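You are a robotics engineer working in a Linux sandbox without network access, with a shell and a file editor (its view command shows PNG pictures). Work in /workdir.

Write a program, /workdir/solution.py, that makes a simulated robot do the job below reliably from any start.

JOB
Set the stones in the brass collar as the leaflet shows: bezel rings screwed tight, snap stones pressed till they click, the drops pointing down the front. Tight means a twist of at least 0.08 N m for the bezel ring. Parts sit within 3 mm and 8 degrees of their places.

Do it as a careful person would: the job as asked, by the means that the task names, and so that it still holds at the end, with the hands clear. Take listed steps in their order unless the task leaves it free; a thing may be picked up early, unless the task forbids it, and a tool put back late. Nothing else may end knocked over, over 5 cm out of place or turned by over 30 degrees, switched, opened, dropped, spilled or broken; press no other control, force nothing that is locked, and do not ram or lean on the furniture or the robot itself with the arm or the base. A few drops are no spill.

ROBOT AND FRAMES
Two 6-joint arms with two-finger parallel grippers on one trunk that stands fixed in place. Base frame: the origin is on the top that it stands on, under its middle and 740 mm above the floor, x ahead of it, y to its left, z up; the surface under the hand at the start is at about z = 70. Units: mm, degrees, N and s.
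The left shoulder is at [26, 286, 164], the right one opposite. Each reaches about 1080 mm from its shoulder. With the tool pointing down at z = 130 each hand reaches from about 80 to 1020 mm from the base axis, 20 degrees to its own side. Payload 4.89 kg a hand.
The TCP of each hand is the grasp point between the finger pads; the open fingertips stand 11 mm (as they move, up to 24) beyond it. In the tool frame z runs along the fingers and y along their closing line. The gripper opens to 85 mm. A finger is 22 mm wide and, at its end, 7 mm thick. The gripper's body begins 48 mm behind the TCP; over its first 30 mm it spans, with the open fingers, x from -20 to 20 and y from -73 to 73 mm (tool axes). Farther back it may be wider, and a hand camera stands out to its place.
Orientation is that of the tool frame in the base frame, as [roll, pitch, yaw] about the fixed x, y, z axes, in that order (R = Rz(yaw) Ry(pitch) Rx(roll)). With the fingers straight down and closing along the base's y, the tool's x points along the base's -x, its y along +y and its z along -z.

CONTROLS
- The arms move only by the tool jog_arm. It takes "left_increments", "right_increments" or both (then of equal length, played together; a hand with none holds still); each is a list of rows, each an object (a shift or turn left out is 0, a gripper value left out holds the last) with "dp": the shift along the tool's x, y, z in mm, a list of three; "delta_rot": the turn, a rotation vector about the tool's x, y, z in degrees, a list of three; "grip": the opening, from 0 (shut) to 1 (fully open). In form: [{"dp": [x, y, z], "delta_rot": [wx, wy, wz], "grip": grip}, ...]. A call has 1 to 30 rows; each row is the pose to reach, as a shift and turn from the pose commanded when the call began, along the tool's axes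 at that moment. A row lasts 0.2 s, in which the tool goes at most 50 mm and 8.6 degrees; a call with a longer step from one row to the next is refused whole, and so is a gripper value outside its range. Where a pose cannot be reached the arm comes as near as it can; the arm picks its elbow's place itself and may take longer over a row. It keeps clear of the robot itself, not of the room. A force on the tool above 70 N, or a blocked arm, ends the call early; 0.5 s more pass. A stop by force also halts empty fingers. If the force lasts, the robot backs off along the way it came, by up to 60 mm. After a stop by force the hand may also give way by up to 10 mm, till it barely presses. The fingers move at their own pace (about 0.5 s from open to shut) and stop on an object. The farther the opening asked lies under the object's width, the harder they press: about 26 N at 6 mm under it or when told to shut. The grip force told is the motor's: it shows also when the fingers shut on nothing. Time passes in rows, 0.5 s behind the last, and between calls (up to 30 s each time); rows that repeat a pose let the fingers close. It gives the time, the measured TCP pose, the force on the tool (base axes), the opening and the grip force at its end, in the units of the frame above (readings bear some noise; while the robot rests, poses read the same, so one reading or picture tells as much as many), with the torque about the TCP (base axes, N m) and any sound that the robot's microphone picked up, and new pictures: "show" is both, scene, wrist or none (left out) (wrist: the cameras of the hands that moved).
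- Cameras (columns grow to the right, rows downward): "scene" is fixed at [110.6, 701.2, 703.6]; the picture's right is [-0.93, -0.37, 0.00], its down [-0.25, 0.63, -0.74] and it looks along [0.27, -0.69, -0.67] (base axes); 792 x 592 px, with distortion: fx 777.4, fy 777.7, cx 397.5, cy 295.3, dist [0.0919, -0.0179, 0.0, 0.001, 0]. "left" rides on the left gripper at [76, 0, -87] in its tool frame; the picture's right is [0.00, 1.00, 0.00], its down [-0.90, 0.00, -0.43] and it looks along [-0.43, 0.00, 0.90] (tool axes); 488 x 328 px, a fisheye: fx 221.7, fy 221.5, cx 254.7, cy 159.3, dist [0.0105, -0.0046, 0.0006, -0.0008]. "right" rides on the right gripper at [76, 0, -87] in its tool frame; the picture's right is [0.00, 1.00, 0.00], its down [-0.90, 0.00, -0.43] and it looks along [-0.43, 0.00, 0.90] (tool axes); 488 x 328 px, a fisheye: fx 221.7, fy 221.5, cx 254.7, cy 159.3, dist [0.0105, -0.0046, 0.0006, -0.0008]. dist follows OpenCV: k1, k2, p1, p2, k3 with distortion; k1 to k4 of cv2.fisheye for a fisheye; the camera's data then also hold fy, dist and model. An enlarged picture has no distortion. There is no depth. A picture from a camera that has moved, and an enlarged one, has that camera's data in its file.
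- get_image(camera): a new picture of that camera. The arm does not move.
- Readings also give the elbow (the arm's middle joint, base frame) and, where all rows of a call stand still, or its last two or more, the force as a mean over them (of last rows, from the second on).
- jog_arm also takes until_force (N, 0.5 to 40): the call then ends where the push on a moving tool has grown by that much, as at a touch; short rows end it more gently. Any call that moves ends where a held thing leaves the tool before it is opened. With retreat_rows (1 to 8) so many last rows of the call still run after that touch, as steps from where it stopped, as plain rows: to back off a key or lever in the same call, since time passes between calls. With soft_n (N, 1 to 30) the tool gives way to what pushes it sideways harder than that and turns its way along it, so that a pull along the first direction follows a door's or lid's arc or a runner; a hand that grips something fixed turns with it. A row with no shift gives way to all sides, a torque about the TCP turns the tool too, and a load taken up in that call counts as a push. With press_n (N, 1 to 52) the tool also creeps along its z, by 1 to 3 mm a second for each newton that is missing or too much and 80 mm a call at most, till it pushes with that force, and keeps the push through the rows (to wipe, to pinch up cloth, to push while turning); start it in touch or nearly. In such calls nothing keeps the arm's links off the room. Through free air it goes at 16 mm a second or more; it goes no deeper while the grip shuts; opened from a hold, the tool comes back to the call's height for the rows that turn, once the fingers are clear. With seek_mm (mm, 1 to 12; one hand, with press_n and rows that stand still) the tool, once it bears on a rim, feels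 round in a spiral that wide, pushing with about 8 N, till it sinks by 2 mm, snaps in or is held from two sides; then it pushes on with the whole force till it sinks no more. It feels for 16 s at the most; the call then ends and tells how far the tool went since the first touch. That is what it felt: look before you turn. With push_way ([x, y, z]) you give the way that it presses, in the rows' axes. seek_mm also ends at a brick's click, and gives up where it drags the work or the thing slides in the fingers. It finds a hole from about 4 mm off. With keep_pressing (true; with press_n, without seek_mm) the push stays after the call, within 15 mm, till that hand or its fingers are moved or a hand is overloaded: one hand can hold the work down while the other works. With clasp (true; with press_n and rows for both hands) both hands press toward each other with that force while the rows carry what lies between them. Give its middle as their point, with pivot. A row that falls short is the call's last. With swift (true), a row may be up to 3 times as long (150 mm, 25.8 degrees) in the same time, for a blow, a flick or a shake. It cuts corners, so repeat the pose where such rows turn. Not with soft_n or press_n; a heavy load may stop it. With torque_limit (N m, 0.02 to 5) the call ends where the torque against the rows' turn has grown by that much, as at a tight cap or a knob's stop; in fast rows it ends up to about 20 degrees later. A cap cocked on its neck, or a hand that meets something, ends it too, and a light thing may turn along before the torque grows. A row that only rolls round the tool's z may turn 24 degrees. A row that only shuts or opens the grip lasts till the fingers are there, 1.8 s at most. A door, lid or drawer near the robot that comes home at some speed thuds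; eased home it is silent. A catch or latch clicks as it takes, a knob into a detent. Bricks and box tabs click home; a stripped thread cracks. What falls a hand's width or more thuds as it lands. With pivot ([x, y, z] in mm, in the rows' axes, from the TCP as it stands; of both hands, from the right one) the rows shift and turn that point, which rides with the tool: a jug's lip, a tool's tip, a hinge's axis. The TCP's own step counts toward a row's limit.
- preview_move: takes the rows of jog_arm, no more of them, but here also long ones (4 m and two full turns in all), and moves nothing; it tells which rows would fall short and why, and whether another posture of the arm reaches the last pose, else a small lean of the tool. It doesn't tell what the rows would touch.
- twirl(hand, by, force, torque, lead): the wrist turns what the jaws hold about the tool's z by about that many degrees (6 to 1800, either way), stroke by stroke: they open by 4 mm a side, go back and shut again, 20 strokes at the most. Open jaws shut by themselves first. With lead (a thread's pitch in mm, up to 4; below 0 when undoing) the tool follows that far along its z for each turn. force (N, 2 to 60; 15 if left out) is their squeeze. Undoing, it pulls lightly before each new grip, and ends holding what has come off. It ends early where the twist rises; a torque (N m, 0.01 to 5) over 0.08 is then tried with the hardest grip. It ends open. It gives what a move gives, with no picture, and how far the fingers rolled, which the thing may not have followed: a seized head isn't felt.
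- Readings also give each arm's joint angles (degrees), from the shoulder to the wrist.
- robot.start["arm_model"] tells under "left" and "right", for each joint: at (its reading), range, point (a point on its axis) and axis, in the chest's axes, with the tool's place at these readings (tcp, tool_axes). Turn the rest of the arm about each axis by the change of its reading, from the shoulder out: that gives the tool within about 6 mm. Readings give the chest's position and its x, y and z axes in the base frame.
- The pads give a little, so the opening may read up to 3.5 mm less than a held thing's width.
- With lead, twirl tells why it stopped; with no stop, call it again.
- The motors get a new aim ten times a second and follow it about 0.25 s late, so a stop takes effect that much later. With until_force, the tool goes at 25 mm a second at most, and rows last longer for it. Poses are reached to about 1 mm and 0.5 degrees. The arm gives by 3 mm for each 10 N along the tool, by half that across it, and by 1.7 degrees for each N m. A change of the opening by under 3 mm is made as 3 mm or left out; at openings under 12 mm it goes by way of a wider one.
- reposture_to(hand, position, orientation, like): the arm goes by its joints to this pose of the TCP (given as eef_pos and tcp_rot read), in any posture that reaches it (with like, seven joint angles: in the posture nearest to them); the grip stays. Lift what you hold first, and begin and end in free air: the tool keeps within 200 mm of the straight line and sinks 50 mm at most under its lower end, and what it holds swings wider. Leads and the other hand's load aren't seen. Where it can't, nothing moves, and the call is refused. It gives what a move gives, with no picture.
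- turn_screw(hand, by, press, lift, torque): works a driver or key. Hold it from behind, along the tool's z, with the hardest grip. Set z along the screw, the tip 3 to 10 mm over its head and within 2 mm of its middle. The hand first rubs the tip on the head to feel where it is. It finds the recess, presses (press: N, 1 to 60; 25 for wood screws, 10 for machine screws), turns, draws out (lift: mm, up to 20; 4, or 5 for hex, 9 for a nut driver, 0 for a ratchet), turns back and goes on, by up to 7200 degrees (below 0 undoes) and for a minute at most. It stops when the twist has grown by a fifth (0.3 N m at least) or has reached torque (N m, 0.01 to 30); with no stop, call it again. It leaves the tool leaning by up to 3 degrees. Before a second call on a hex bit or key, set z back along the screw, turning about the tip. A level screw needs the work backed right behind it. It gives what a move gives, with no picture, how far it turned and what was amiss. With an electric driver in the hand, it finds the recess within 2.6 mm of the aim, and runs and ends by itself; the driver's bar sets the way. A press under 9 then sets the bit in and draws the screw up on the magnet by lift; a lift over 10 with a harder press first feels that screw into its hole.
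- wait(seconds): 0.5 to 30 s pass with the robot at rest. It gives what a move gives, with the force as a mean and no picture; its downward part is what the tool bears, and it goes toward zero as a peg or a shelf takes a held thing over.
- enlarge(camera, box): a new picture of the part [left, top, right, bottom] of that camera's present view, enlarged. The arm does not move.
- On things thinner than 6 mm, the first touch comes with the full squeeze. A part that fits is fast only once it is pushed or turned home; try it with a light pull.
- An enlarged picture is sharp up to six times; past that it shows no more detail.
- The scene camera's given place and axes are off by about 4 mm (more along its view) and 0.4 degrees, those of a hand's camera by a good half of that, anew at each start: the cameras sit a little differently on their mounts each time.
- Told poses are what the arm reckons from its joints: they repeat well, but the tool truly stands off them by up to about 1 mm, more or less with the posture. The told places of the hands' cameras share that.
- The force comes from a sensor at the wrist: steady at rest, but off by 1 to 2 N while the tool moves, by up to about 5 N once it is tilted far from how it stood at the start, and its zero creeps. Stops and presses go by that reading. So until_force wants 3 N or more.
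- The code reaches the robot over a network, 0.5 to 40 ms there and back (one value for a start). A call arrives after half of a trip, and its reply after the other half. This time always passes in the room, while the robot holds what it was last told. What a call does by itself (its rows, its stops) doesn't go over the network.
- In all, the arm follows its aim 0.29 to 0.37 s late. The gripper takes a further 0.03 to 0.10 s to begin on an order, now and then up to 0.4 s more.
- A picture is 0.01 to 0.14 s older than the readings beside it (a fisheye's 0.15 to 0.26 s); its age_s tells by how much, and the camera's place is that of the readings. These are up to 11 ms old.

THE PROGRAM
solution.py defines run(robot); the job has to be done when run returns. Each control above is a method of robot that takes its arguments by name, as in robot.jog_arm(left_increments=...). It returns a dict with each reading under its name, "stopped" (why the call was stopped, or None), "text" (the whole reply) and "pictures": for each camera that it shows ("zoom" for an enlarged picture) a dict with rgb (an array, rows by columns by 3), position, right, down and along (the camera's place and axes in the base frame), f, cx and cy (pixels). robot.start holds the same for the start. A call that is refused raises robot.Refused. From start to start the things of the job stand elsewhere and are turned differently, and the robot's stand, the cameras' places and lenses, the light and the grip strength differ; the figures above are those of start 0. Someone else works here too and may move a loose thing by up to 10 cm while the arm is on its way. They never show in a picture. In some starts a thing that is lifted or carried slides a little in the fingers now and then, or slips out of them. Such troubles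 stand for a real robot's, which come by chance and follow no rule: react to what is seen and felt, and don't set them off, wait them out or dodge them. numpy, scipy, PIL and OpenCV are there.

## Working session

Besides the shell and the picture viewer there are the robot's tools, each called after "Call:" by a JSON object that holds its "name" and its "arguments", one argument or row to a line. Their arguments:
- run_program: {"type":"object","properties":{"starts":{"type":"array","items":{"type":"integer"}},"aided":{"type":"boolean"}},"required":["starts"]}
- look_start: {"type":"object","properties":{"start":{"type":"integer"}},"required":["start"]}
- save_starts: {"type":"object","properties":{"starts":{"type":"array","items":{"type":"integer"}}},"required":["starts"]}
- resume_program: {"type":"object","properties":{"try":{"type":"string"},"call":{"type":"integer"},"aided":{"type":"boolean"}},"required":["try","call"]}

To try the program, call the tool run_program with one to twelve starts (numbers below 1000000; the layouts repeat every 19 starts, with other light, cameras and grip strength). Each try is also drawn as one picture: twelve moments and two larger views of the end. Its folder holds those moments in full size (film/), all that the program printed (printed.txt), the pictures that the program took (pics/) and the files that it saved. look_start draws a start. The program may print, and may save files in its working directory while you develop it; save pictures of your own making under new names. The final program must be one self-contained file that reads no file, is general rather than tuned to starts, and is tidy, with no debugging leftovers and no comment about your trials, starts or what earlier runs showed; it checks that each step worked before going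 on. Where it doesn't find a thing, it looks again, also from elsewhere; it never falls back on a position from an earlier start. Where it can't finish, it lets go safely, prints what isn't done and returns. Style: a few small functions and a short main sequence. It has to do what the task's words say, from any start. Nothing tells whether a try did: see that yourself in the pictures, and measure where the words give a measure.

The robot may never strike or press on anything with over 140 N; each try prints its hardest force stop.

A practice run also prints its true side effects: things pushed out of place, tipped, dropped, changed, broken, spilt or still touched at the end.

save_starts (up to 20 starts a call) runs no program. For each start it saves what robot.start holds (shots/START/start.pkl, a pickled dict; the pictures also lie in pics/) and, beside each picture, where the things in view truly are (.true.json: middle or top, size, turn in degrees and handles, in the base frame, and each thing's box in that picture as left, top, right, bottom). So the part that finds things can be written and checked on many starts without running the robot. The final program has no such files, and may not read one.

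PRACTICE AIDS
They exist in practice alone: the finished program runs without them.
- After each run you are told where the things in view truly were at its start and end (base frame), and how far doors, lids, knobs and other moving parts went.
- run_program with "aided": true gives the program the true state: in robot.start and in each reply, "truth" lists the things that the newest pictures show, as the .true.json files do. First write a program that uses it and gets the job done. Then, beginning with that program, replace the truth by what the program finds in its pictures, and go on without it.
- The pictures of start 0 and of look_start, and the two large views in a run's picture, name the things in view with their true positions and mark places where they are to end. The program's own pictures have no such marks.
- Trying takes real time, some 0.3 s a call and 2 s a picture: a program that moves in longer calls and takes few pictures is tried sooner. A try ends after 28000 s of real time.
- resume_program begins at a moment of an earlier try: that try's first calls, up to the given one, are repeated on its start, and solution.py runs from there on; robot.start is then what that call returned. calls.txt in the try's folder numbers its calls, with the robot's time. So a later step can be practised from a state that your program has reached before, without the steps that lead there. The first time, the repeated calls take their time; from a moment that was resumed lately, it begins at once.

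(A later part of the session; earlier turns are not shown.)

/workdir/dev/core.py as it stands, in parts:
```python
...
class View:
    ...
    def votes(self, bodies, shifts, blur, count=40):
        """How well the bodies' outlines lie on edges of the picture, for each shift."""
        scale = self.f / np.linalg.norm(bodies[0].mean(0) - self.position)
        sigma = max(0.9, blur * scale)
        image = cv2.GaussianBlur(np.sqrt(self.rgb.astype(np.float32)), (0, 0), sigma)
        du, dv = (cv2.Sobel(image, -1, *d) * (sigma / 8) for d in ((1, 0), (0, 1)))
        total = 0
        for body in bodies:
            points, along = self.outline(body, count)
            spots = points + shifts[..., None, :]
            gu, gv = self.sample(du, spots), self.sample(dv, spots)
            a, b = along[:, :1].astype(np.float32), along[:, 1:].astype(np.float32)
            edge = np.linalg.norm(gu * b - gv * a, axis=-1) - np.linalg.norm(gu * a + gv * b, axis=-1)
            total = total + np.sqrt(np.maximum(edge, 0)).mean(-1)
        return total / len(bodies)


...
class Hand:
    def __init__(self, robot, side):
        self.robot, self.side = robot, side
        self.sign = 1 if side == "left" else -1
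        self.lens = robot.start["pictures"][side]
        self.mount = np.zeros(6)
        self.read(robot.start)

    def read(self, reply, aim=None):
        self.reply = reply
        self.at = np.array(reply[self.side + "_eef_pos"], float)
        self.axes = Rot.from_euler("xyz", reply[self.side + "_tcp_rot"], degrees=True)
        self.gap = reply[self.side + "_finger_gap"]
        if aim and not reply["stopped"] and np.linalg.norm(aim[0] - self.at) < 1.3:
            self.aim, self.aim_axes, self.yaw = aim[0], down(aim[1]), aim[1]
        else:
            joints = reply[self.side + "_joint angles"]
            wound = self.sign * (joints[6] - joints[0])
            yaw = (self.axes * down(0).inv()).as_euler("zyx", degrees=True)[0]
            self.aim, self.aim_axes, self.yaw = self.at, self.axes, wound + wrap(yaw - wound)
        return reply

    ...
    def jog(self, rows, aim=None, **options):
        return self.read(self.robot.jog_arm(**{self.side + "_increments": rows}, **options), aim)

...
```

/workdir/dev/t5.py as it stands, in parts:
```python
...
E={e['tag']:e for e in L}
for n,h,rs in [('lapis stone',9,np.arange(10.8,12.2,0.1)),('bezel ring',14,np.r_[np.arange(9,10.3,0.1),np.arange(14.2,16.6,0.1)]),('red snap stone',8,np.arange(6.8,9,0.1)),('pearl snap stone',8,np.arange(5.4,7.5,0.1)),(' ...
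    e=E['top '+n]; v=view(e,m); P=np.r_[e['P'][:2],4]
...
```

```bash
cd /workdir/dev; cat > main.py <<'E'
"""Sets the stones, bezel rings and snap stones in the brass collar, in the leaflet's order.

Lengths are in mm and angles in degrees. A pose is (x, y, z, yaw) with the fingers pointing down;
at yaw 0 they close along y and the hand camera is on the robot's side of them.
"""
import re
from typing import NamedTuple

import cv2
import numpy as np
from scipy.optimize import least_squares
from scipy.spatial.transform import Rotation

UP = np.array([0.0, 0.0, 1.0])
CAMERA_AT = np.array([76.0, 0.0, -87.0])
CAMERA_AXES = Rotation.from_matrix(np.array([[0, 1, 0], [-0.9028, 0, -0.4301], [-0.4301, 0, 0.9028]]).T)
FULL_GAP = 85.0
FINGER = 24.0                    # fingertips beyond the TCP when nearly shut
CARRY = 76.0                     # TCP height at which a held part clears everything on the collar
SURVEY = 330.0
LEVELS = (4.0, 0.0, 21.0, 24.0, 28.0)    # tray floor, table, board, collar, neck form
PLATE, STUD_TOP = 24.0, 28.0
STATIONS = ((300, 280), (300, -280), (300, 0), (380, 400), (380, -400), (380, 140), (380, -140), (230, 140), (230, -140))
PICK_YAWS = (0, -45, 45, -90, -135, 90, -160, -185, -210)
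NUDGES = ((0, 0), (1.2, 0), (-1.2, 0), (0, 1.2), (0, -1.2))
TRIES = 7


class Trouble(Exception):
    """A step did not work."""


# ---------------------------------------------------------------- shapes of the things

def turn(yaw):
    return Rotation.from_euler("z", yaw, degrees=True)


def down(yaw):
    return turn(yaw) * Rotation.from_euler("y", 180, degrees=True)


def wrap(angle):
    return (angle + 180) % 360 - 180


def lathe(*profile, step=5):
    a = np.radians(np.arange(0, 360, step))
    return np.vstack([np.c_[r * np.cos(a), r * np.sin(a), np.full(a.size, h)] for r, h in profile])


def dome(radius, foot, top):
    return [(radius * np.cos(a), foot + (top - foot) * np.sin(a)) for a in np.radians(np.arange(0, 91, 15))]


def gem(rim, radius):
    bodies = [lathe((rim, 8), *dome(radius, 8, 12.5)), lathe(*dome(radius, 8, 12.5))]
    return bodies, lathe(*dome(radius, 8, 12.5)[3:5], step=30)


class Kind(NamedTuple):
    name: str
    bodies: list         # convex solids whose outlines show in a picture, from the middle of the foot
    skin: np.ndarray     # points at which the colour is read
    hue: tuple           # middle and spread
    saturation: tuple    # least and most
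    width: float
    clearance: float     # of the fingertips over the foot
    rest: float          # height of the foot when the part lies on its seat


class Seat(NamedTuple):
    name: str
    kind: Kind
    place: tuple         # on the collar, whose front is -x
    yaws: tuple          # of the hand, with which the fingers clear the neighbours


CABOCHON = [lathe((11.2, 0), *dome(11.2, 8.5, 15))], lathe(*dome(11.2, 8.5, 15)[3:5], step=30)
LAPIS = Kind("lapis stone", *CABOCHON, (228, 22), (0.4, 1), 22.4, 4.3, 24.0)
TURQUOISE = Kind("turquoise stone", *CABOCHON, (180, 25), (0.3, 1), 22.4, 4.3, 24.0)
RING = Kind("bezel ring", [lathe((9.6, 14)), lathe((15.1, 14))], lathe((12.3, 14), step=15), (0, 180), (0, 0.28), 32.6, 6.0, 25.6)
DROP = Kind("pink drop", *gem(8.5, 7.55), (335, 25), (0.12, 0.62), 16.7, 2.5, 25.3)
RED = Kind("red stone", *gem(8.5, 7.55), (3, 14), (0.55, 1), 16.7, 2.5, 25.3)
PEARL = Kind("pearl", *gem(7.0, 6.1), (0, 180), (0, 0.28), 14.0, 2.5, 25.3)
DROP_TIP = [np.array([(-tip, 0, 8), (-x, y, 8), (-x, -y, 8)]) for tip, x, y in ((15.6, 6.0, 5.9), (14.5, 5.6, 5.2))]
STUD = [lathe((1.63, 0)), lathe((2.8, -1.2))]
COLLAR = [lathe((96, PLATE - STUD_TOP)) + [-8, 0, 0], lathe((62, 0)) + [41, 0, 0]]
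NECK_FORM = (65, 0)

CUPS = (("middle", (-61.24, 0)), ("left", (-42.9, 56.45)), ("right", (-42.9, -56.45)))
SIDES = (("left", 1), ("right", -1))
STUD_SEATS = (
    [Seat(side, DROP, (-81.27, 34.42 * s), tuple(k - a * s for k in (0, 180) for a in (18, 9, 25))) for side, s in SIDES]
    + [Seat(side, RED, (-8.68, 75.39 * s), (0,)) for side, s in SIDES]
    + [Seat(side, PEARL, (19.96, 76.63 * s), (-90, 90)) for side, s in SIDES])
SEATS = ([Seat(name, kind, place, (0,)) for (name, place), kind in zip(CUPS, (LAPIS, TURQUOISE, TURQUOISE))]
         + [Seat(name, RING, place, (0,)) for name, place in CUPS] + STUD_SEATS)


def on_collar(collar, place, z=STUD_TOP):
    """A place on the collar (x, y, yaw) in the base frame."""
    return turn(collar[2]).apply([*place, 0]) + [*collar[:2], z]


# ---------------------------------------------------------------- seeing

def grid(reach, step):
    g = np.arange(-round(reach / step), round(reach / step) + 1) * step
    return np.stack(np.meshgrid(g, g, [0.0], indexing="ij"), axis=-1)[:, :, 0]


class View:
    """An enlarged, undistorted picture with the place and axes of its camera."""

    def __init__(self, picture, position, axes):
        self.rgb = picture["rgb"].astype(np.float32)
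        self.f, self.centre = picture["f"], np.array([picture["cx"], picture["cy"]])
        self.position, self.axes = position, axes.as_matrix()

    def project(self, points):
        local = (points - self.position) @ self.axes
        return self.centre + self.f * local[..., :2] / local[..., 2:]

    def sample(self, image, points):
        pixels = self.project(points).astype(np.float32)
        flat = pixels.reshape(-1, 2)
        values = cv2.remap(image, np.resize(flat, (len(flat) // 1000 + 1, 1000, 2)), None, cv2.INTER_LINEAR)
        return values.reshape(-1, image.shape[2])[:len(flat)].reshape(*pixels.shape[:-1], -1)

    def outline(self, body, count=40):
        """Points along the body's outline, and the outline's direction in the picture at each."""
        hull = body[cv2.convexHull(self.project(body).astype(np.float32), returnPoints=False)[:, 0]]
        length = np.r_[0, np.cumsum(np.linalg.norm(np.diff(self.project(np.vstack([hull, hull[0]])), axis=0), axis=1))]
        spots = np.arange(count) / count + np.array([[0], [0.01], [-0.01]])
        points, ahead, behind = np.stack([np.interp(spots, length[:-1] / length[-1], c, period=1) for c in hull.T], -1)
        along = self.project(ahead) - self.project(behind)
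        return points, (along / np.linalg.norm(along, axis=1, keepdims=True)).astype(np.float32)

    def votes(self, bodies, shifts, blur):
        """How well the bodies' outlines lie on edges of the picture, for each shift."""
        sigma = max(0.9, blur * self.f / np.linalg.norm(bodies[0].mean(0) - self.position))
        image = cv2.GaussianBlur(np.sqrt(self.rgb), (0, 0), sigma)
        slopes = [cv2.Sobel(image, -1, *way) * (sigma / 8) for way in ((1, 0), (0, 1))]
        total = 0
        for body in bodies:
            points, along = self.outline(body)
            du, dv = (self.sample(slope, points + shifts[..., None, :]) for slope in slopes)
            a, b = along[:, :1], along[:, 1:]
            edge = np.linalg.norm(du * b - dv * a, axis=-1) - np.linalg.norm(du * a + dv * b, axis=-1)
            total = total + np.sqrt(np.maximum(edge, 0)).mean(-1)
        return total / len(bodies)

    def fit(self, bodies, guess, reach):
        """The place near the guess, at its height, where the outlines fit best, and their votes there."""
        place, step = np.array(guess, float), max(reach / 25, 0.15)
        while True:
            shifts = grid(reach, step).reshape(-1, 3)
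            votes = self.votes([body + place for body in bodies], shifts, 0.7 * step)
            place = place + shifts[votes.argmax()]
            if step < 0.05:
                return place, votes.max()
            reach, step = 1.5 * step, step / 4

    def colour(self, kind, places):
        """The share of a part's skin that has the kind's colour, for each place."""
        hsv = self.sample(self.rgb / 255, kind.skin + places[..., None, :])
        hue, saturation, value = np.moveaxis(cv2.cvtColor(hsv.reshape(-1, 1, 3), cv2.COLOR_RGB2HSV).reshape(hsv.shape), -1, 0)
        return np.mean((np.abs(wrap(hue - kind.hue[0])) <= kind.hue[1]) & (value > 0.03)
                       & (saturation >= kind.saturation[0]) & (saturation <= kind.saturation[1]), axis=-1)

    def part(self, kind, guess, reach):
        """Where a part of this kind stands near the guess, or None."""
        place, votes = self.fit(kind.bodies, guess, reach)
        return place if votes > 0.45 and self.colour(kind, place) > 0.5 else None

    def heading(self, place):
        """By how much the drop at this place is turned from pointing along -x."""
        best = 0
        for reach, step, blur in ((180, 8, 0.8), (8, 0.5, 0.2)):
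            yaws = best + np.arange(-reach, reach + step, step)
            best = max(yaws, key=lambda a: self.votes([turn(a).apply(b) + place for b in DROP_TIP], np.zeros(3), blur))
        return wrap(best)

    def peaks(self, kind, centre):
        """Places in a wide picture where parts of this kind seem to stand."""
        shifts = grid(230, 2)
        score = self.votes([body + centre for body in kind.bodies], shifts, 1.0) * self.colour(kind, centre + shifts)
        return centre + shifts[(score == cv2.dilate(score, np.ones((15, 15)))) & (score > max(0.4, 0.6 * score.max()))]


# ---------------------------------------------------------------- moving

class Hand:
    """One arm: its measured pose, its commanded pose (aim) and its camera."""

    def __init__(self, robot, side, sign):
        self.robot, self.side, self.sign = robot, side, sign
        self.lens = robot.start["pictures"][side]
        self.mount = np.zeros(6)
        self.parked = self.holding = self.clicked = False
        self.read(robot.start)

    def read(self, reply, aim=None):
        self.at = np.array(reply[self.side + "_eef_pos"], float)
        self.axes = Rotation.from_euler("xyz", reply[self.side + "_tcp_rot"], degrees=True)
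        self.gap = reply[self.side + "_finger_gap"]
        self.clicked |= bool(re.search(r"heard:.*(snap|click)", reply["text"]))
        if aim is not None and not reply["stopped"] and np.linalg.norm(aim[:3] - self.at) < 1.3:
            self.aim, self.aim_axes = aim, down(aim[3])
        else:
            joints = reply[self.side + "_joint angles"]
            wound = self.sign * (joints[6] - joints[0])
            yaw = (self.axes * down(0).inv()).as_euler("zyx", degrees=True)[0]
            self.aim, self.aim_axes = np.r_[self.at, wound + wrap(yaw - wound)], self.axes
        return reply

    def wound(self, yaw):
        """The same yaw, within the wrist's range."""
        return wrap(yaw + 50 * self.sign) - 50 * self.sign

    def path(self, stops, step, sweep):
        poses = [self.aim]
        for stop in stops:
            change = stop - poses[-1]
            count = int(np.ceil(max(np.linalg.norm(change[:3]) / step, abs(change[3]) / sweep, 1)))
            poses += list(np.linspace(poses[-1], stop, count + 1)[1:])
        return poses[1:]

    def rows(self, poses, **more):
        back = self.aim_axes.inv()
        return {self.side + "_increments": [
            dict(dp=back.apply(pose[:3] - self.aim[:3]).tolist(),
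                 delta_rot=(back * down(pose[3])).as_rotvec(degrees=True).tolist(), **more) for pose in poses]}

    def reaches(self, stops):
        return "fall short" not in self.robot.preview_move(**self.rows(self.path(stops, 150, 60)))["text"]

    def move(self, point, yaw=None, step=40.0, **options):
        """Goes straight to the pose; tells whether it got there without being stopped."""
        poses = self.path([np.r_[point, self.aim[3] if yaw is None else yaw]], step, 8)
        for leg in np.array_split(poses, -(-len(poses) // 20)):
            if self.read(self.robot.jog_arm(**self.rows([*leg, leg[-1]]), **options), leg[-1])["stopped"]:
                return False
        return True

    def go(self, point, yaw=None, **options):
        if not self.move(point, yaw, **options):
            raise Trouble("the hand was stopped on its way")

    def rise(self, z=CARRY):
        self.go([*self.aim[:2], max(z, self.aim[2])], step=15)

    def touch(self, z):
        """Sinks slowly, to this height at the most; tells whether it met something."""
        return not self.move([*self.aim[:2], z], step=1.0, until_force=4)

    def grip(self, gap):
        self.read(self.robot.jog_arm(**self.rows([self.aim] * 3, grip=gap / FULL_GAP)), self.aim)

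    def point(self, local):
        return self.at + self.axes.apply(local)

    def centre(self, local, target):
        """Brings a point that rides with the hand straight over the target."""
        for _ in range(4):
            miss = (target - self.point(local)) * [1, 1, 0]
            if np.linalg.norm(miss) < 0.3:
                return
            self.go(self.aim[:3] + 0.6 * miss)

    def park(self, parked):
        """Folds the arm out of the other's way, or brings it out again."""
        if parked != self.parked:
            if not self.parked:
                self.rise()
            self.move((300, 280 * self.sign, SURVEY), 0)
            if parked:
                self.move((130, 190 * self.sign, 590), 0)
            self.parked = parked

    def camera(self, at, axes, mount):
        return at + axes.apply(CAMERA_AT + mount[:3]), axes * Rotation.from_rotvec(mount[3:], degrees=True) * CAMERA_AXES

    def look(self, point, radius):
        position, axes = self.camera(self.at, self.axes, self.mount)
        ray = axes.inv().apply(point - position)
        aside = max(np.hypot(*ray[:2]), 1e-6)
        middle = np.array([self.lens["cx"], self.lens["cy"]]) + self.lens["f"] * np.arctan2(aside, ray[2]) * ray[:2] / aside
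        half = np.clip(self.lens["f"] * np.arctan(radius / np.linalg.norm(ray)), 30, 150)
        middle = np.clip(middle, half, np.array(self.lens["rgb"].shape[1::-1]) - half)
        box = [int(edge) for edge in np.r_[middle - half, middle + half]]
        return View(self.robot.enlarge(camera=self.side, box=box)["pictures"]["zoom"], position, axes)


class Bench:
    """The two hands, the one at work, where the collar lies and which of its seats are done."""

    def __init__(self, robot):
        self.hands = [Hand(robot, side, sign) for side, sign in SIDES]
        self.hand = self.hands[0]
        self.collar = np.array([300.0, 0.0, 0.0])
        self.done = set()

    def nearest(self, y):
        return self.hands[::1 if y >= 0 else -1]

    def use(self, hand):
        for other in self.hands:
            if other is not hand:
                other.park(True)
        hand.park(False)
        self.hand = hand
        return hand

    def open_seats(self, seats):
        return [seat for seat in seats if (seat.name, seat.kind.name) not in self.done]


# ---------------------------------------------------------------- the collar

def find_collar(bench):
    """Finds the collar roughly, by its outline, from high above."""
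    hand = bench.hand
    for station in sorted(STATIONS, key=lambda s: np.hypot(*(s - bench.collar[:2])))[:4]:
        hand.move((*station, SURVEY), 0)
        centre = np.array([*station, STUD_TOP])
        view = hand.look(centre, 200)
        rough = view.fit(COLLAR[:1], centre, 170)[0]
        fits = [(*view.fit([turn(a).apply(b) for b in COLLAR], rough, 6), a) for a in range(-45, 46, 3)]
        place, votes, yaw = max(fits, key=lambda fit: fit[1])
        if votes > 0.55:
            bench.collar = np.array([*place[:2], yaw])
            return
    raise Trouble("the collar is not to be seen")


def sight_studs(hand, collar, seats):
    """Takes one picture of these seats; gives it and the places of the studs found in it."""
    places = np.array([on_collar(collar, seat.place) for seat in seats])
    middle = (places.min(0) + places.max(0)) / 2
    view = hand.look(middle, np.abs(places - middle).max() + 25)
    fits = [view.fit(STUD, place, 11) for place in places]
    return view, [(seat, place) for seat, (place, votes) in zip(seats, fits) if votes > 0.6]


def calibrate(bench):
    """Works out how the camera sits on the hand, and the collar's pose, from the studs seen four ways."""
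    hand, seen = bench.hand, []

    def misses(x):
        out = [x[:3] * 0.01, x[3:6] * 0.1]
        for at, axes, place, ray in seen:
            position, camera = hand.camera(at, axes, x[:6])
            local = camera.inv().apply(on_collar(x[6:], place) - position)
            out.append(local[:2] - ray[:2] * local[2] / ray[2])
        return np.concatenate(out)

    for x, y, z, yaw in ((10, 45, 138, 0), (-10, -45, 128, 0), (-30, -20, 138, -90), (-50, 20, 138, -180)):
        hand.go(on_collar(bench.collar, (x, y * hand.sign), z), yaw * hand.sign)
        for group in (STUD_SEATS[:2], STUD_SEATS[2::2], STUD_SEATS[3::2]):
            view, studs = sight_studs(hand, bench.collar, group)
            seen += [(hand.at, hand.axes, seat.place, (place - view.position) @ view.axes) for seat, place in studs]
        result = least_squares(misses, np.r_[hand.mount, bench.collar], loss="soft_l1", f_scale=0.2)
        hand.mount, bench.collar = result.x[:6], result.x[6:]
    if len(seen) < 16 or np.percentile(np.abs(result.fun), 85) > 0.4:
        hand.mount = np.zeros(6)
        raise Trouble("the studs seen do not agree")


def locate(bench):
    """Renews the collar's pose from the bare studs that the hand does not hide; tells whether it could."""
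    hand = bench.hand
    local = lambda seat: hand.axes.inv().apply(on_collar(bench.collar, seat.place) - hand.at)
    seats = [seat for seat in bench.open_seats(STUD_SEATS) if 0 < local(seat)[0] < 115 and abs(local(seat)[1]) < 110]
    studs = sight_studs(hand, bench.collar, seats)[1] if seats else []

    def misses(collar):
        return np.r_[np.ravel([(on_collar(collar, seat.place) - place)[:2] for seat, place in studs]),
                     0.02 * (collar[2] - bench.collar[2])]

    result = least_squares(misses, bench.collar, loss="soft_l1", f_scale=0.2)
    if np.sum(np.hypot(*result.fun[:-1].reshape(-1, 2).T) < 0.8) <= len(seats) / 2:
        return False
    bench.collar = result.x
    return True


def overlook(bench):
    """Holds the camera over the whole collar and locates it, searching for it if it has been moved."""
    for _ in range(3):
        bench.hand.go(on_collar(bench.collar, (28, 0), 125), bench.collar[2])
        if locate(bench):
            return
        find_collar(bench)
    raise Trouble("the collar's studs are not to be seen")


# ---------------------------------------------------------------- fetching a part

def search(bench, kind, near):
    """Yields places and headings of loose parts of this kind, looking from one station after another."""
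    taken = [on_collar(bench.collar, seat.place) for seat in SEATS if (seat.name, seat.kind.name) in bench.done]
    distance = lambda place: np.hypot(*np.subtract(place[:2], near[:2]))
    for station in sorted(STATIONS[:3], key=distance) + sorted(STATIONS[3:], key=distance):
        hand = bench.use(bench.nearest(station[1])[0])
        hand.move((*station, SURVEY), 0)
        centre = np.array([*station, LEVELS[0]])
        view = hand.look(centre, 200)
        for place in sorted(view.peaks(kind, centre), key=distance)[:4]:
            on_plate = view.position + (place - view.position) * (view.position[2] - PLATE) / (view.position[2] - place[2])
            if all(np.hypot(*(on_plate - other)[:2]) > 10 for other in taken):
                yield place, view.heading(view.fit(kind.bodies, place, 3)[0]) if kind is DROP else 0


def beyond(place, yaw, distance, z):
    """The pose from which the camera sees a place this far in front of the fingers."""
    return np.r_[place[:2] + turn(yaw).apply([distance, 0, 0])[:2], z, yaw]


def choose_grip(bench, seat, place, heading, attempt):
    """Brings out a hand that reaches both part and seat; gives its yaws at the two."""
    target = on_collar(bench.collar, seat.place)
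    for hand in bench.nearest(place[1]):
        bench.use(hand)
        for offset in seat.yaws:
            last = hand.wound(bench.collar[2] + offset)
            for yaw in [heading + offset] if seat.kind is DROP else np.roll(PICK_YAWS, -attempt) * hand.sign:
                yaw = hand.wound(yaw)
                if hand.reaches([beyond(place, yaw, 25, 115), beyond(place, yaw, 0, 30), beyond(place, yaw, 0, CARRY),
                                 beyond(target, last, 35, CARRY), beyond(target, last, 0, 50)]):
                    return yaw, last
    return None


def measure(hand, kind, rough, yaw):
    """Looks at a part from two poses, which tells on what level it stands; gives its place and the nearer view."""
    views, found = [], []
    for distance, z in ((25, 115), (0, CARRY)):
        hand.go(beyond(rough, yaw, distance, z)[:3], yaw)
        views.append(hand.look(rough + 14 * UP, 42))
    for level in LEVELS:
        far = views[0].part(kind, (*rough[:2], level), 18)
        near = None if far is None else views[1].part(kind, far, 8)
        if near is not None:
            found.append((np.linalg.norm(near - far), near))
    miss, place = min(found, key=lambda item: item[0], default=(np.inf, None))
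    return (place if miss < 1.5 else None), views[1]


def pick_up(hand, kind, place, yaw):
    """Grips the part and lifts it; gives the middle of its foot in the tool frame."""
    hand.grip(kind.width + 11)
    hand.go([*place[:2], CARRY], yaw)
    hand.centre(np.zeros(3), place)
    hand.go([*hand.aim[:2], place[2] + FINGER + kind.clearance], step=4, until_force=5)
    hand.grip(0)
    if abs(hand.gap - kind.width) > 2:
        hand.grip(kind.width + 11)
        raise Trouble("the fingers did not close on it")
    hand.holding = True
    foot = hand.axes.inv().apply(place - hand.at) * [1, 0, 1]
    hand.rise()
    return foot


def fetch(bench, seat, near, attempt):
    """Finds a part for the seat and takes it; gives its foot in the tool frame and the hand's yaw at the seat."""
    kind = seat.kind
    bench.hand.grip(kind.width + 11)
    for rough, heading in search(bench, kind, near):
        yaws = choose_grip(bench, seat, rough, heading, attempt)
        if yaws is None:
            continue
        place, view = measure(bench.hand, kind, rough, yaws[0])
        if place is None:
            raise Trouble("it is not where it was seen")
        twist = wrap(view.heading(place) - heading) if kind is DROP else 0
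        if abs(twist) > 20:
            raise Trouble("it has been turned")
        return pick_up(bench.hand, kind, place, yaws[0] + twist), yaws[1]
    raise Trouble("none is to be seen within reach")


# ---------------------------------------------------------------- setting a part

def lower_onto(bench, seat, foot, yaw):
    """Carries the held part to its seat and lowers it till it lies in it."""
    hand, kind = bench.hand, seat.kind
    for nudge in NUDGES:
        hand.go(beyond(on_collar(bench.collar, seat.place), yaw, 35, CARRY)[:3], yaw, step=25)
        if not locate(bench):
            raise Trouble("the collar has been moved")
        view = hand.look(hand.point(foot) + 8 * UP, 24)
        held = view.part(kind, hand.point(foot), 6)
        if held is None:
            raise Trouble("it does not sit well in the fingers")
        foot = hand.axes.inv().apply(held - hand.at)
        if kind is DROP:
            yaw += wrap(bench.collar[2] - view.heading(held))
        target = on_collar(bench.collar, np.add(seat.place, nudge))
        hand.go([*(target - down(yaw).apply(foot))[:2], CARRY], yaw)
        if hand.move([*hand.aim[:2], STUD_TOP + 3 + foot[2]], step=4, until_force=4):
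            hand.centre(foot, target)
            if hand.touch(kind.rest - 3 + foot[2]) and abs(hand.point(foot)[2] - kind.rest) < 1.2:
                return
        hand.rise()
    raise Trouble("it does not go into its seat")


def let_go(hand, kind):
    hand.grip(kind.width + 7)
    hand.holding = False
    hand.rise()


def check_seated(bench, seat):
    """Sees that the part lies on its seat, a drop pointing to the front; gives its place."""
    target = on_collar(bench.collar, seat.place, seat.kind.rest)
    view = bench.hand.look(target + 8 * UP, 26)
    place = view.part(seat.kind, target, 5)
    if place is None or np.linalg.norm(place - target) > 2:
        raise Trouble("it is not on its seat")
    if seat.kind is DROP and abs(wrap(view.heading(place) - bench.collar[2])) > 4:
        raise Trouble("it does not point to the front")
    return place


def screw_tight(hand):
    reply = hand.read(hand.robot.twirl(hand=hand.side, by=1100, force=25, torque=0.16, lead=0.85))
    hand.holding = False
    hand.rise()
    if "twist" not in (reply["stopped"] or ""):
        raise Trouble("it does not get tight")


def press_home(hand, place):
    """Presses on the stone's top with the shut fingers, harder each time, till it clicks."""
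    hand.grip(0)
    hand.go([*place[:2], 66])
    hand.centre(np.zeros(3), place)
    hand.touch(57)
    for force in (24, 36, 50):
        if not hand.clicked:
            hand.read(hand.robot.jog_arm(**hand.rows([hand.aim] * 8), press_n=force))
    hand.rise()
    hand.read(hand.robot.wait(seconds=0.5))
    if not hand.clicked:
        raise Trouble("it does not click")


def put_aside(bench, kind):
    """Sets what the hand still holds down on the neck form."""
    hand = bench.hand
    if hand.holding and hand.gap > kind.width / 2:
        hand.rise()
        hand.move(on_collar(bench.collar, NECK_FORM, CARRY), step=25)
        hand.touch(FINGER)
    let_go(hand, kind)


def set_part(bench, seat):
    """Fills one seat, starting afresh whenever a step goes wrong."""
    kind = seat.kind
    near = (300, -280 if kind in (DROP, RED, PEARL) else 280)
    for attempt in range(TRIES):
        try:
            overlook(bench)
            foot, yaw = fetch(bench, seat, near, attempt)
            bench.hand.clicked = False
            lower_onto(bench, seat, foot, yaw)
            if kind is RING:
                screw_tight(bench.hand)
            else:
                let_go(bench.hand, kind)
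            place = check_seated(bench, seat)
            if kind.clearance < 3:
                press_home(bench.hand, place)
            bench.done.add((seat.name, kind.name))
            return
        except Trouble as trouble:
            print(f"{seat.name} {kind.name}: {trouble}")
            put_aside(bench, kind)
            near = bench.hand.at
    raise Trouble(f"giving up on the {seat.name} {kind.name}")


def prepare(bench):
    for hand in bench.hands:
        hand.move([min(hand.at[0], 380), *hand.at[1:]], 0)
    for hand in bench.hands[::-1]:
        bench.use(hand)
        find_collar(bench)
        calibrate(bench)


def run(robot):
    bench = Bench(robot)
    try:
        prepare(bench)
        for seat in SEATS:
            set_part(bench, seat)
    except (Trouble, robot.Refused) as trouble:
        print(f"Stopped: {trouble}")
    bench.hand.park(True)
    for seat in bench.open_seats(SEATS):
        print(f"Not done: {seat.name} {seat.kind.name}")
E
sed -i 's/^class Kind(NamedTuple):/@dataclass(frozen=True, eq=False)\nclass Kind:/; s/^class Seat(NamedTuple):/@dataclass(frozen=True, eq=False)\nclass Seat:/; s/^from typing import NamedTuple/from dataclasses import dataclass/' main.py
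python - <<'E'
import re
s=open('main.py').read()
s=s.replace("if (seat.name, seat.kind.name) not in self.done]","if seat not in self.done]")
s=s.replace("for seat in SEATS if (seat.name, seat.kind.name) in bench.done]","for seat in bench.done]")
s=s.replace("bench.done.add((seat.name, kind.name))","bench.done.add(seat)")
open('main.py','w').write(s)
E
cat > off.py <<'E'
import pickle,sys; sys.path.insert(0,'/workdir/dev')
import numpy as np, cv2
from main import *
np.set_printoptions(precision=2,suppress=True,linewidth=200)
def load(p):
    import glob
    L=pickle.load(open(glob.glob(f'/workdir/runs/{p}*/log.pkl')[0],'rb'))['log']
    for e in L:
        if 'png' in e: e['pic']['rgb']=cv2.imdecode(e['png'],1)
    return L
def view(e,mount=None):
    return View(e['pic'],*Hand.camera(None,e['at'],Rotation.from_matrix(e['axes']),e['mount'] if mount is None else mount))
def draw(v,bodies,col=(0,255,0),im=None,n=40):
    im=v.rgb.astype(np.uint8) if im is None else im
    for b in bodies:
        for u,w in v.project(v.outline(b,n)[0]):
            cv2.circle(im,(int(round(u*16)),int(round(w*16))),12,col,-1,cv2.LINE_AA,4)
    return im
def sheet(ims,cols,path='/workdir/pics/a.png',scale=1):
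    ims=[cv2.resize(i,None,fx=scale,fy=scale,interpolation=cv2.INTER_AREA) for i in ims]
    h=max(i.shape[0] for i in ims); w=max(i.shape[1] for i in ims)
    W=np.zeros((h*((len(ims)+cols-1)//cols),w*cols,3),np.uint8)
    for j,i in enumerate(ims): W[j//cols*h:j//cols*h+i.shape[0],j%cols*w:j%cols*w+i.shape[1]]=i
    cv2.imwrite(path,W[...,::-1])
KINDS=[LAPIS,TURQUOISE,RING,DROP,RED,PEARL]
E
cat > t6.py <<'E'
from off import *
import time
L=load('008'); m=np.load('m8.npy')
for i in (0,1,2):
    v=view(L[i],m); c=np.r_[L[i]['at'][:2].round(-1),4]
    for k in KINDS:
        t=time.time(); P=v.peaks(k,c)
        print(i,k.name,[(p[:2].tolist(),round(float(v.votes([b+p for b in k.bodies],np.zeros(3),1.0)),2),round(float(v.colour(k,p)),2)) for p in P],round(time.time()-t,1))
        if k is DROP: print([v.heading(v.fit(k.bodies,p,3)[0]) for p in P])
v=view(L[2],np.zeros(6)); rough,s=v.fit(COLLAR[:1],[300,0,28],170); print(rough,s)
fits = [(*v.fit([turn(a).apply(b) for b in COLLAR], rough, 6), a) for a in range(-45, 46, 3)]
print(max(fits,key=lambda f:f[1]),[round(float(f[1]),2) for f in fits])
for i in (0,1): print(view(L[i]).fit(COLLAR[:1],[300,280-560*i,28],170))
v=view(L[3],m); col=[309.9,-50.1,0.2]
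print([v.fit(STUD,on_collar(col,s.place),11) for s in STUD_SEATS])
E
time python t6.py
```

```text
0 lapis stone [([402.0, 248.0], 1.34, 1.0)] 0.7
0 turquoise stone [([318.0, 172.0], 1.16, 1.0), ([334.0, 218.0], 1.16, 1.0)] 0.5
0 bezel ring [([332.0, 220.0], 0.74, 1.0), ([400.0, 248.0], 0.8, 1.0), ([422.0, 130.0], 0.91, 1.0), ([440.0, 182.0], 0.93, 1.0), ([458.0, 234.0], 1.2, 1.0)] 1.0
0 pink drop [] 1.0
[]
0 red stone [] 0.8
0 pearl [([102.0, 376.0], 0.56, 1.0), ([426.0, 132.0], 0.67, 0.96), ([432.0, 110.0], 0.6, 1.0), ([444.0, 184.0], 0.78, 0.96), ([462.0, 236.0], 0.88, 1.0), ([480.0, 246.0], 0.7, 1.0)] 1.0
1 lapis stone [] 0.5
1 turquoise stone [] 0.5
1 bezel ring [([212.0, -244.0], 0.78, 0.92), ([216.0, -294.0], 0.7, 0.92), ([222.0, -344.0], 0.7, 1.0), ([298.0, -236.0], 0.75, 1.0), ([300.0, -288.0], 0.52, 1.0), ([304.0, -336.0], 0.51, 1.0)] 1.0
1 pink drop [([214.0, -244.0], 0.96, 0.92), ([218.0, -294.0], 0.93, 1.0)] 0.9
[np.float64(5.5), np.float64(7.5)]
1 red stone [([222.0, -344.0], 1.11, 1.0), ([298.0, -236.0], 1.13, 1.0)] 0.9
1 pearl [([304.0, -286.0], 1.26, 1.0), ([308.0, -338.0], 1.38, 1.0)] 0.8
2 lapis stone [] 0.4
2 turquoise stone [([318.0, 170.0], 1.21, 1.0), ([334.0, 218.0], 1.17, 1.0)] 0.5
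2 bezel ring [([422.0, 130.0], 1.34, 1.0), ([440.0, 182.0], 1.32, 1.0), ([454.0, 230.0], 0.82, 1.0)] 0.9
2 pink drop [] 0.8
[]
2 red stone [] 1.0
2 pearl [([424.0, 134.0], 0.96, 1.0), ([432.0, 102.0], 0.64, 1.0), ([442.0, 186.0], 1.05, 1.0)] 0.8
[312.51 -49.27  28.  ] 0.8999361
(array([307.02, -50.14,  28.  ]), np.float32(0.83850837), 3) [0.52, 0.55, 0.54, 0.53, 0.53, 0.53, 0.53, 0.53, 0.53, 0.56, 0.62, 0.74, 0.74, 0.75, 0.76, 0.8, 0.84, 0.78, 0.76, 0.78, 0.58, 0.57, 0.56, 0.56, 0.54, 0.54, 0.54, 0.54, 0.53, 0.53, 0.53]
(array([382.85, 186.42,  28.  ]), np.float32(0.4985674))
(array([ 273.09, -276.47,   28.  ]), np.float32(0.444312))
[(array([228.84, -15.96,  28.  ]), np.float32(1.2486823)), (array([228.92, -84.69,  28.  ]), np.float32(1.0350807)), (array([301.31,  25.12,  28.  ]), np.float32(1.0370886)), (array([ 301.48, -125.68,   28.  ]), np.float32(0.8224122)), (array([329.98,  26.38,  28.  ]), np.float32(0.95247)), (array([ 330.24, -126.93,   28.  ]), np.float32(0.7265502))]
real	0m17.088s
user	0m14.924s
sys	0m3.116s
```

```bash
cd /workdir/dev; cat > t6.py <<'E'
from off import *
L=load('008'); m=np.load('m8.npy'); col=[309.9,-50.1,0.2]
ims=[]
for i in (2,3,7):
    v=view(L[i],m)
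    for name,z,rs,c in (('outer',24,np.arange(90,102,0.5),(-8,0)),('neck',28,np.arange(56,68,0.5),(41,0)),('inner',24,np.arange(62,70,0.5),(41,0))):
        f=[(*v.fit([lathe((r,0),step=2)],on_collar(col,c,z),6),r) for r in rs]
        p,s,r=max(f,key=lambda t:t[1]); print(i,name,r,turn(-col[2]).apply(p-[col[0],col[1],0]),s)
v=view(L[2],m)
im=v.sample(v.rgb,grid(130,0.3)+[310,-50,24]).astype(np.uint8).copy()
for k in range(-120,121,20):
    c=int((k+130)/0.3); im[c,::4]=(0,255,0); im[::4,c]=(0,255,0)
sheet([im],1)
E
time python t6.py
```

```text
2 outer 96.5 [-7.64 -0.77 24.  ] 0.8892242
2 neck 64.0 [34.64 -0.23 28.  ] 1.4163226
2 inner 64.5 [35.7  -0.67 24.  ] 1.4087598
3 outer 98.0 [-5.06 -0.15 24.  ] 0.9039278
3 neck 60.5 [34.77 -0.02 28.  ] 1.3800516
3 inner 63.5 [34.55 -0.4  24.  ] 1.4766085
7 outer 99.0 [-4.18 -0.51 24.  ] 0.8710577
7 neck 60.5 [34.55 -0.73 28.  ] 1.2776375
7 inner 65.0 [35.96 -0.27 24.  ] 1.4484625
real	0m8.528s
user	0m6.396s
sys	0m2.302s
```

View /workdir/pics/a.png

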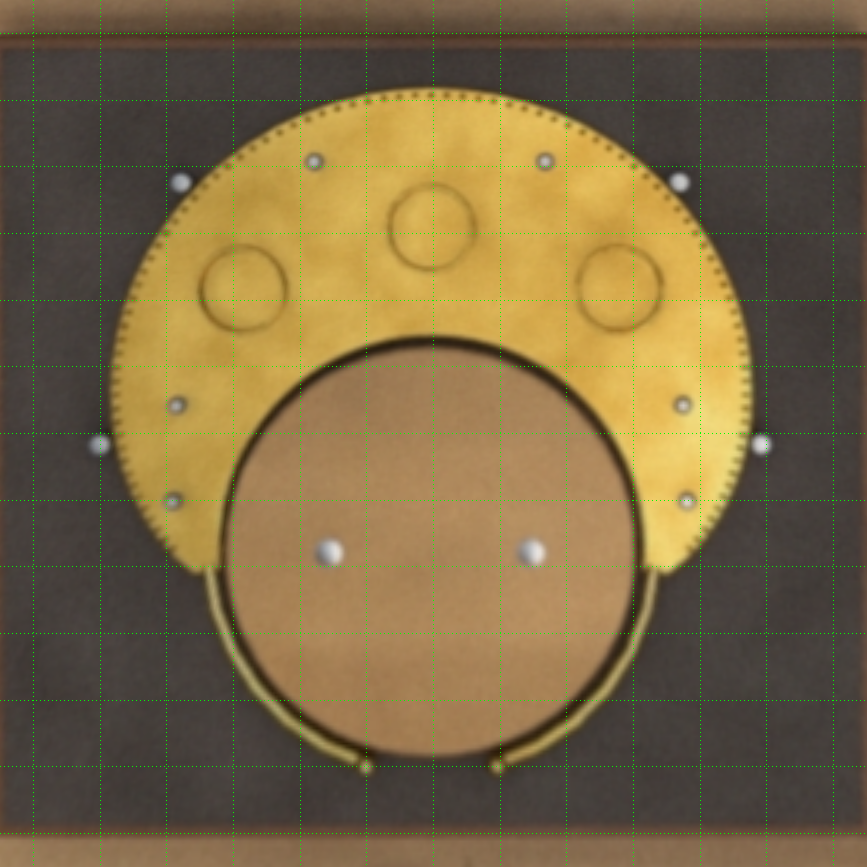

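```bash
cd /workdir/dev; python - <<'E'
s=open('main.py').read()
s=s.replace('''COLLAR = [lathe((96, PLATE - STUD_TOP)) + [-8, 0, 0], lathe((62, 0)) + [41, 0, 0]]
NECK_FORM = (65, 0)
''','''NECK = np.array([34.6, 0, 0])    # the middle of the collar's opening
COLLAR = [lathe((63.5, 0)), (lathe((1, 0))[12:61] * [92.5, 96.5, 0]) + [-45.6, 0, 0]]
NECK_FORM = (62, 0)
''')
s=s.replace('''        centre = np.array([*station, STUD_TOP])
        view = hand.look(centre, 200)
        rough = view.fit(COLLAR[:1], centre, 170)[0]
        fits = [(*view.fit([turn(a).apply(b) for b in COLLAR], rough, 6), a) for a in range(-45, 46, 3)]
        place, votes, yaw = max(fits, key=lambda fit: fit[1])
        if votes > 0.55:
            bench.collar = np.array([*place[:2], yaw])
            return
''','''        centre = np.array([*station, PLATE])
        view = hand.look(centre, 200)
        neck = view.fit(COLLAR[:1], centre, 170)[0]
        votes, yaw = view.spin(COLLAR, neck)
        if votes > 0.6:
            bench.collar = np.r_[(neck - turn(yaw).apply(NECK))[:2], yaw]
            return
''')
s=s.replace('''    def heading(self, place):
        """By how much the drop at this place is turned from pointing along -x."""
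        best = 0
        for reach, step, blur in ((180, 8, 0.8), (8, 0.5, 0.2)):
            yaws = best + np.arange(-reach, reach + step, step)
            best = max(yaws, key=lambda a: self.votes([turn(a).apply(b) + place for b in DROP_TIP], np.zeros(3), blur))
        return wrap(best)
''','''    def spin(self, bodies, place, blur=3.0):
        """The votes and the yaw with which the outlines fit best, turned about this place."""
        yaw = 0
        for reach, step in ((180, 8), (8, 0.5)):
            votes, yaw = max((self.votes([turn(a).apply(body) + place for body in bodies], np.zeros(3), blur), a)
                             for a in yaw + np.arange(-reach, reach + step, step))
            blur /= 4
        return votes, wrap(yaw)

    def heading(self, place):
        """By how much the drop at this place is turned from pointing along -x."""
        return self.spin(DROP_TIP, place, 0.8)[1]
''')
s=s.replace('''        total = 0
        for body in bodies:
            points, along''','''        total = 0
        for body in bodies:
            points, along''')
s=s.replace('''            total = total + np.sqrt(np.maximum(edge, 0)).mean(-1)
        return total / len(bodies)''','''            total = total + 1 / (np.sqrt(np.maximum(edge, 0)).mean(-1) + 1e-6)
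        return len(bodies) / total''')
s=s.replace('''        """Places in a wide picture where parts of this kind seem to stand."""''','''        """Places in a wide picture where parts of this kind seem to stand, the likeliest first."""''')
s=s.replace('''        return centre + shifts[(score == cv2.dilate(score, np.ones((15, 15)))) & (score > max(0.4, 0.6 * score.max()))]''',
'''        best = (score == cv2.dilate(score, np.ones((15, 15)))) & (score > max(0.5, 0.5 * score.max()))
        return centre + shifts[best][np.argsort(-score[best])]''')
s=s.replace('''        for place in sorted(view.peaks(kind, centre), key=distance)[:4]:''','''        for place in view.peaks(kind, centre)[:5]:''')
s=s.replace('''        if place is None:
            raise Trouble("it is not where it was seen")
        twist = wrap(view.heading(place) - heading) if kind is DROP else 0
        if abs(twist) > 20:
            raise Trouble("it has been turned")
        return pick_up(bench.hand, kind, place, yaws[0] + twist), yaws[1]
''','''        if place is None:
            continue
        twist = wrap(view.heading(place) - heading) if kind is DROP else 0
        if abs(twist) < 20:
            return pick_up(bench.hand, kind, place, yaws[0] + twist), yaws[1]
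''')
open('main.py','w').write(s)
E
cat > t6.py <<'E'
from off import *
import time
L=load('008'); m=np.load('m8.npy')
for i in (0,1,2):
    v=view(L[i],m); c=np.r_[L[i]['at'][:2].round(-1),4]
    for k in KINDS:
        t=time.time(); P=v.peaks(k,c)
        if len(P): print(i,k.name,[(p[:2].tolist(),round(float(v.votes([b+p for b in k.bodies],np.zeros(3),1.0)),2),round(float(v.colour(k,p)),2)) for p in P],round(time.time()-t,1))
        if k is DROP: print([v.heading(v.fit(k.bodies,p,3)[0]) for p in P])
for i in (0,1,2):
    v=view(L[i],np.zeros(6)); t=time.time(); neck,s=v.fit(COLLAR[:1],[300,L[i]['at'][1],24],170); print(neck,s,v.spin(COLLAR,neck),time.time()-t)
col=[309.9,-50.1,0.2]
for i in (3,7,11,15):
  v=view(L[i],m)
  print([round(float(v.fit(STUD,on_collar(col,s.place),11)[1]),2) for s in STUD_SEATS],[round(float(v.fit(STUD,on_collar(col,s.place)+[16,0,0],8)[1]),2) for s in STUD_SEATS[:4]])
M=load('015'); N=load('010')
for e,k in [(M[0],PEARL),(M[3],PEARL),(M[4],PEARL),(M[5],DROP),(M[8],DROP),(M[9],DROP),(N[0],LAPIS),(N[5],LAPIS),(N[6],RING),(N[10],RING)]:
    v=view(e); P=e['P'].copy(); P[2]=4 if e['tag'].startswith('pre') else 24.5
    p,s=v.fit(k.bodies,P,6); print(e['tag'],k.name,p-P,s,v.colour(k,p),v.heading(p) if k is DROP else '')
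for e,k in [(M[1],PEARL),(M[6],DROP),(N[2],LAPIS),(N[4],LAPIS),(N[8],RING),(N[9],RING)]:
    v=view(e); P=e['at']-[0,0,28 if k.clearance>3 else 26.5]
    p,s=v.fit(k.bodies,P,6); print(e['tag'],k.name,p-P,s,v.colour(k,p),v.heading(p) if k is DROP else '')
E
time python t6.py
```

```text
0 lapis stone [([402.0, 248.0], 1.34, 1.0)] 0.6
0 turquoise stone [([334.0, 218.0], 1.16, 1.0), ([318.0, 172.0], 1.16, 1.0)] 0.5
0 bezel ring [([458.0, 234.0], 1.14, 1.0), ([422.0, 130.0], 0.8, 1.0), ([440.0, 182.0], 0.79, 1.0), ([400.0, 250.0], 0.76, 1.0), ([316.0, 174.0], 0.7, 1.0), ([332.0, 220.0], 0.7, 1.0), ([368.0, 156.0], 0.63, 1.0), ([348.0, 266.0], 0.69, 0.92)] 1.0
[]
0 pearl [([462.0, 236.0], 0.88, 1.0), ([444.0, 184.0], 0.78, 0.96), ([480.0, 246.0], 0.7, 1.0), ([426.0, 132.0], 0.67, 0.96), ([432.0, 110.0], 0.6, 1.0), ([102.0, 378.0], 0.54, 1.0), ([334.0, 296.0], 0.54, 1.0), ([288.0, 158.0], 0.51, 1.0), ([454.0, 254.0], 0.45, 1.0)] 0.9
1 bezel ring [([298.0, -236.0], 0.51, 1.0)] 0.8
1 pink drop [([218.0, -294.0], 0.92, 1.0), ([214.0, -244.0], 0.95, 0.92)] 1.0
[np.float64(8.5), np.float64(6.0)]
1 red stone [([298.0, -236.0], 1.13, 1.0), ([222.0, -344.0], 1.11, 1.0)] 0.9
1 pearl [([308.0, -338.0], 1.37, 1.0), ([304.0, -286.0], 1.26, 1.0)] 0.8
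2 turquoise stone [([318.0, 170.0], 1.21, 1.0), ([334.0, 218.0], 1.17, 1.0)] 0.5
2 bezel ring [([422.0, 130.0], 1.32, 1.0), ([440.0, 182.0], 1.29, 1.0), ([454.0, 230.0], 0.82, 1.0), ([316.0, 168.0], 0.71, 1.0), ([332.0, 214.0], 0.67, 0.96)] 1.1
[]
2 pearl [([442.0, 186.0], 1.04, 1.0), ([424.0, 134.0], 0.96, 1.0), ([432.0, 102.0], 0.63, 1.0)] 0.9
[357.69 194.57  24.  ] 0.407176 (np.float32(0.33306795), np.float64(178.0)) 0.43976259231567383
[ 253.54 -126.2    24.  ] 0.43776703 (np.float32(0.28320038), np.float64(74.0)) 0.4239165782928467
[346.67 -49.7   24.  ] 1.3194001 (np.float32(1.0278239), np.float64(0.0)) 0.40299081802368164
[1.24, 1.01, 1.03, 0.82, 0.95, 0.72] [0.21, 0.17, 0.24, 0.17]
[1.19, 1.24, 0.84, 1.03, 0.8, 0.9] [0.21, 0.25, 0.3, 0.44]
[1.1, 0.88, 1.31, 0.77, 1.3, 0.74] [0.19, 0.18, 0.24, 0.22]
[0.88, 0.77, 1.12, 0.85, 1.22, 0.9] [0.23, 0.17, 0.18, 0.16]
pre snap pearl [ 0.07 -0.18  0.  ] 1.0034541 1.0 
set pearl [ 0.05 -0.6   0.  ] 0.6764893 1.0 
placed pearl [0.21 0.28 0.  ] 0.7973604 1.0 
pre snap pink drop [0.19 0.18 0.  ] 0.84642404 1.0 4.5
set pink drop [-0.25 -0.36  0.  ] 0.5311809 1.0 -1.5
placed pink drop [-0.34 -0.6   0.  ] 0.57543117 1.0 -2.0
pre lapis lapis stone [-0.81 -0.43  0.  ] 0.7793973 1.0 
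placed lapis lapis stone [-0.66 -0.43  0.  ] 1.0337698 1.0 
pre ring bezel ring [-0.25 -0.23  0.  ] 1.0838243 1.0 
ring set bezel ring [0.15 0.21 0.  ] 1.0107976 1.0 
held snap pearl [0.19 0.24 0.  ] 0.8150068 1.0 
held snap pink drop [-0.15  0.24  0.  ] 0.77153045 0.9166666666666666 149.0
held lapis lapis stone [0.71 0.51 0.  ] 0.9743446 0.9583333333333334 
over cup lapis stone [0.49 0.36 0.  ] 0.8714391 0.875 
held ring bezel ring [0.38 0.36 0.  ] 0.95278955 1.0 
over cup bezel ring [0.36 0.31 0.  ] 1.113283 1.0 
real	0m21.921s
user	0m20.055s
sys	0m3.106s
```

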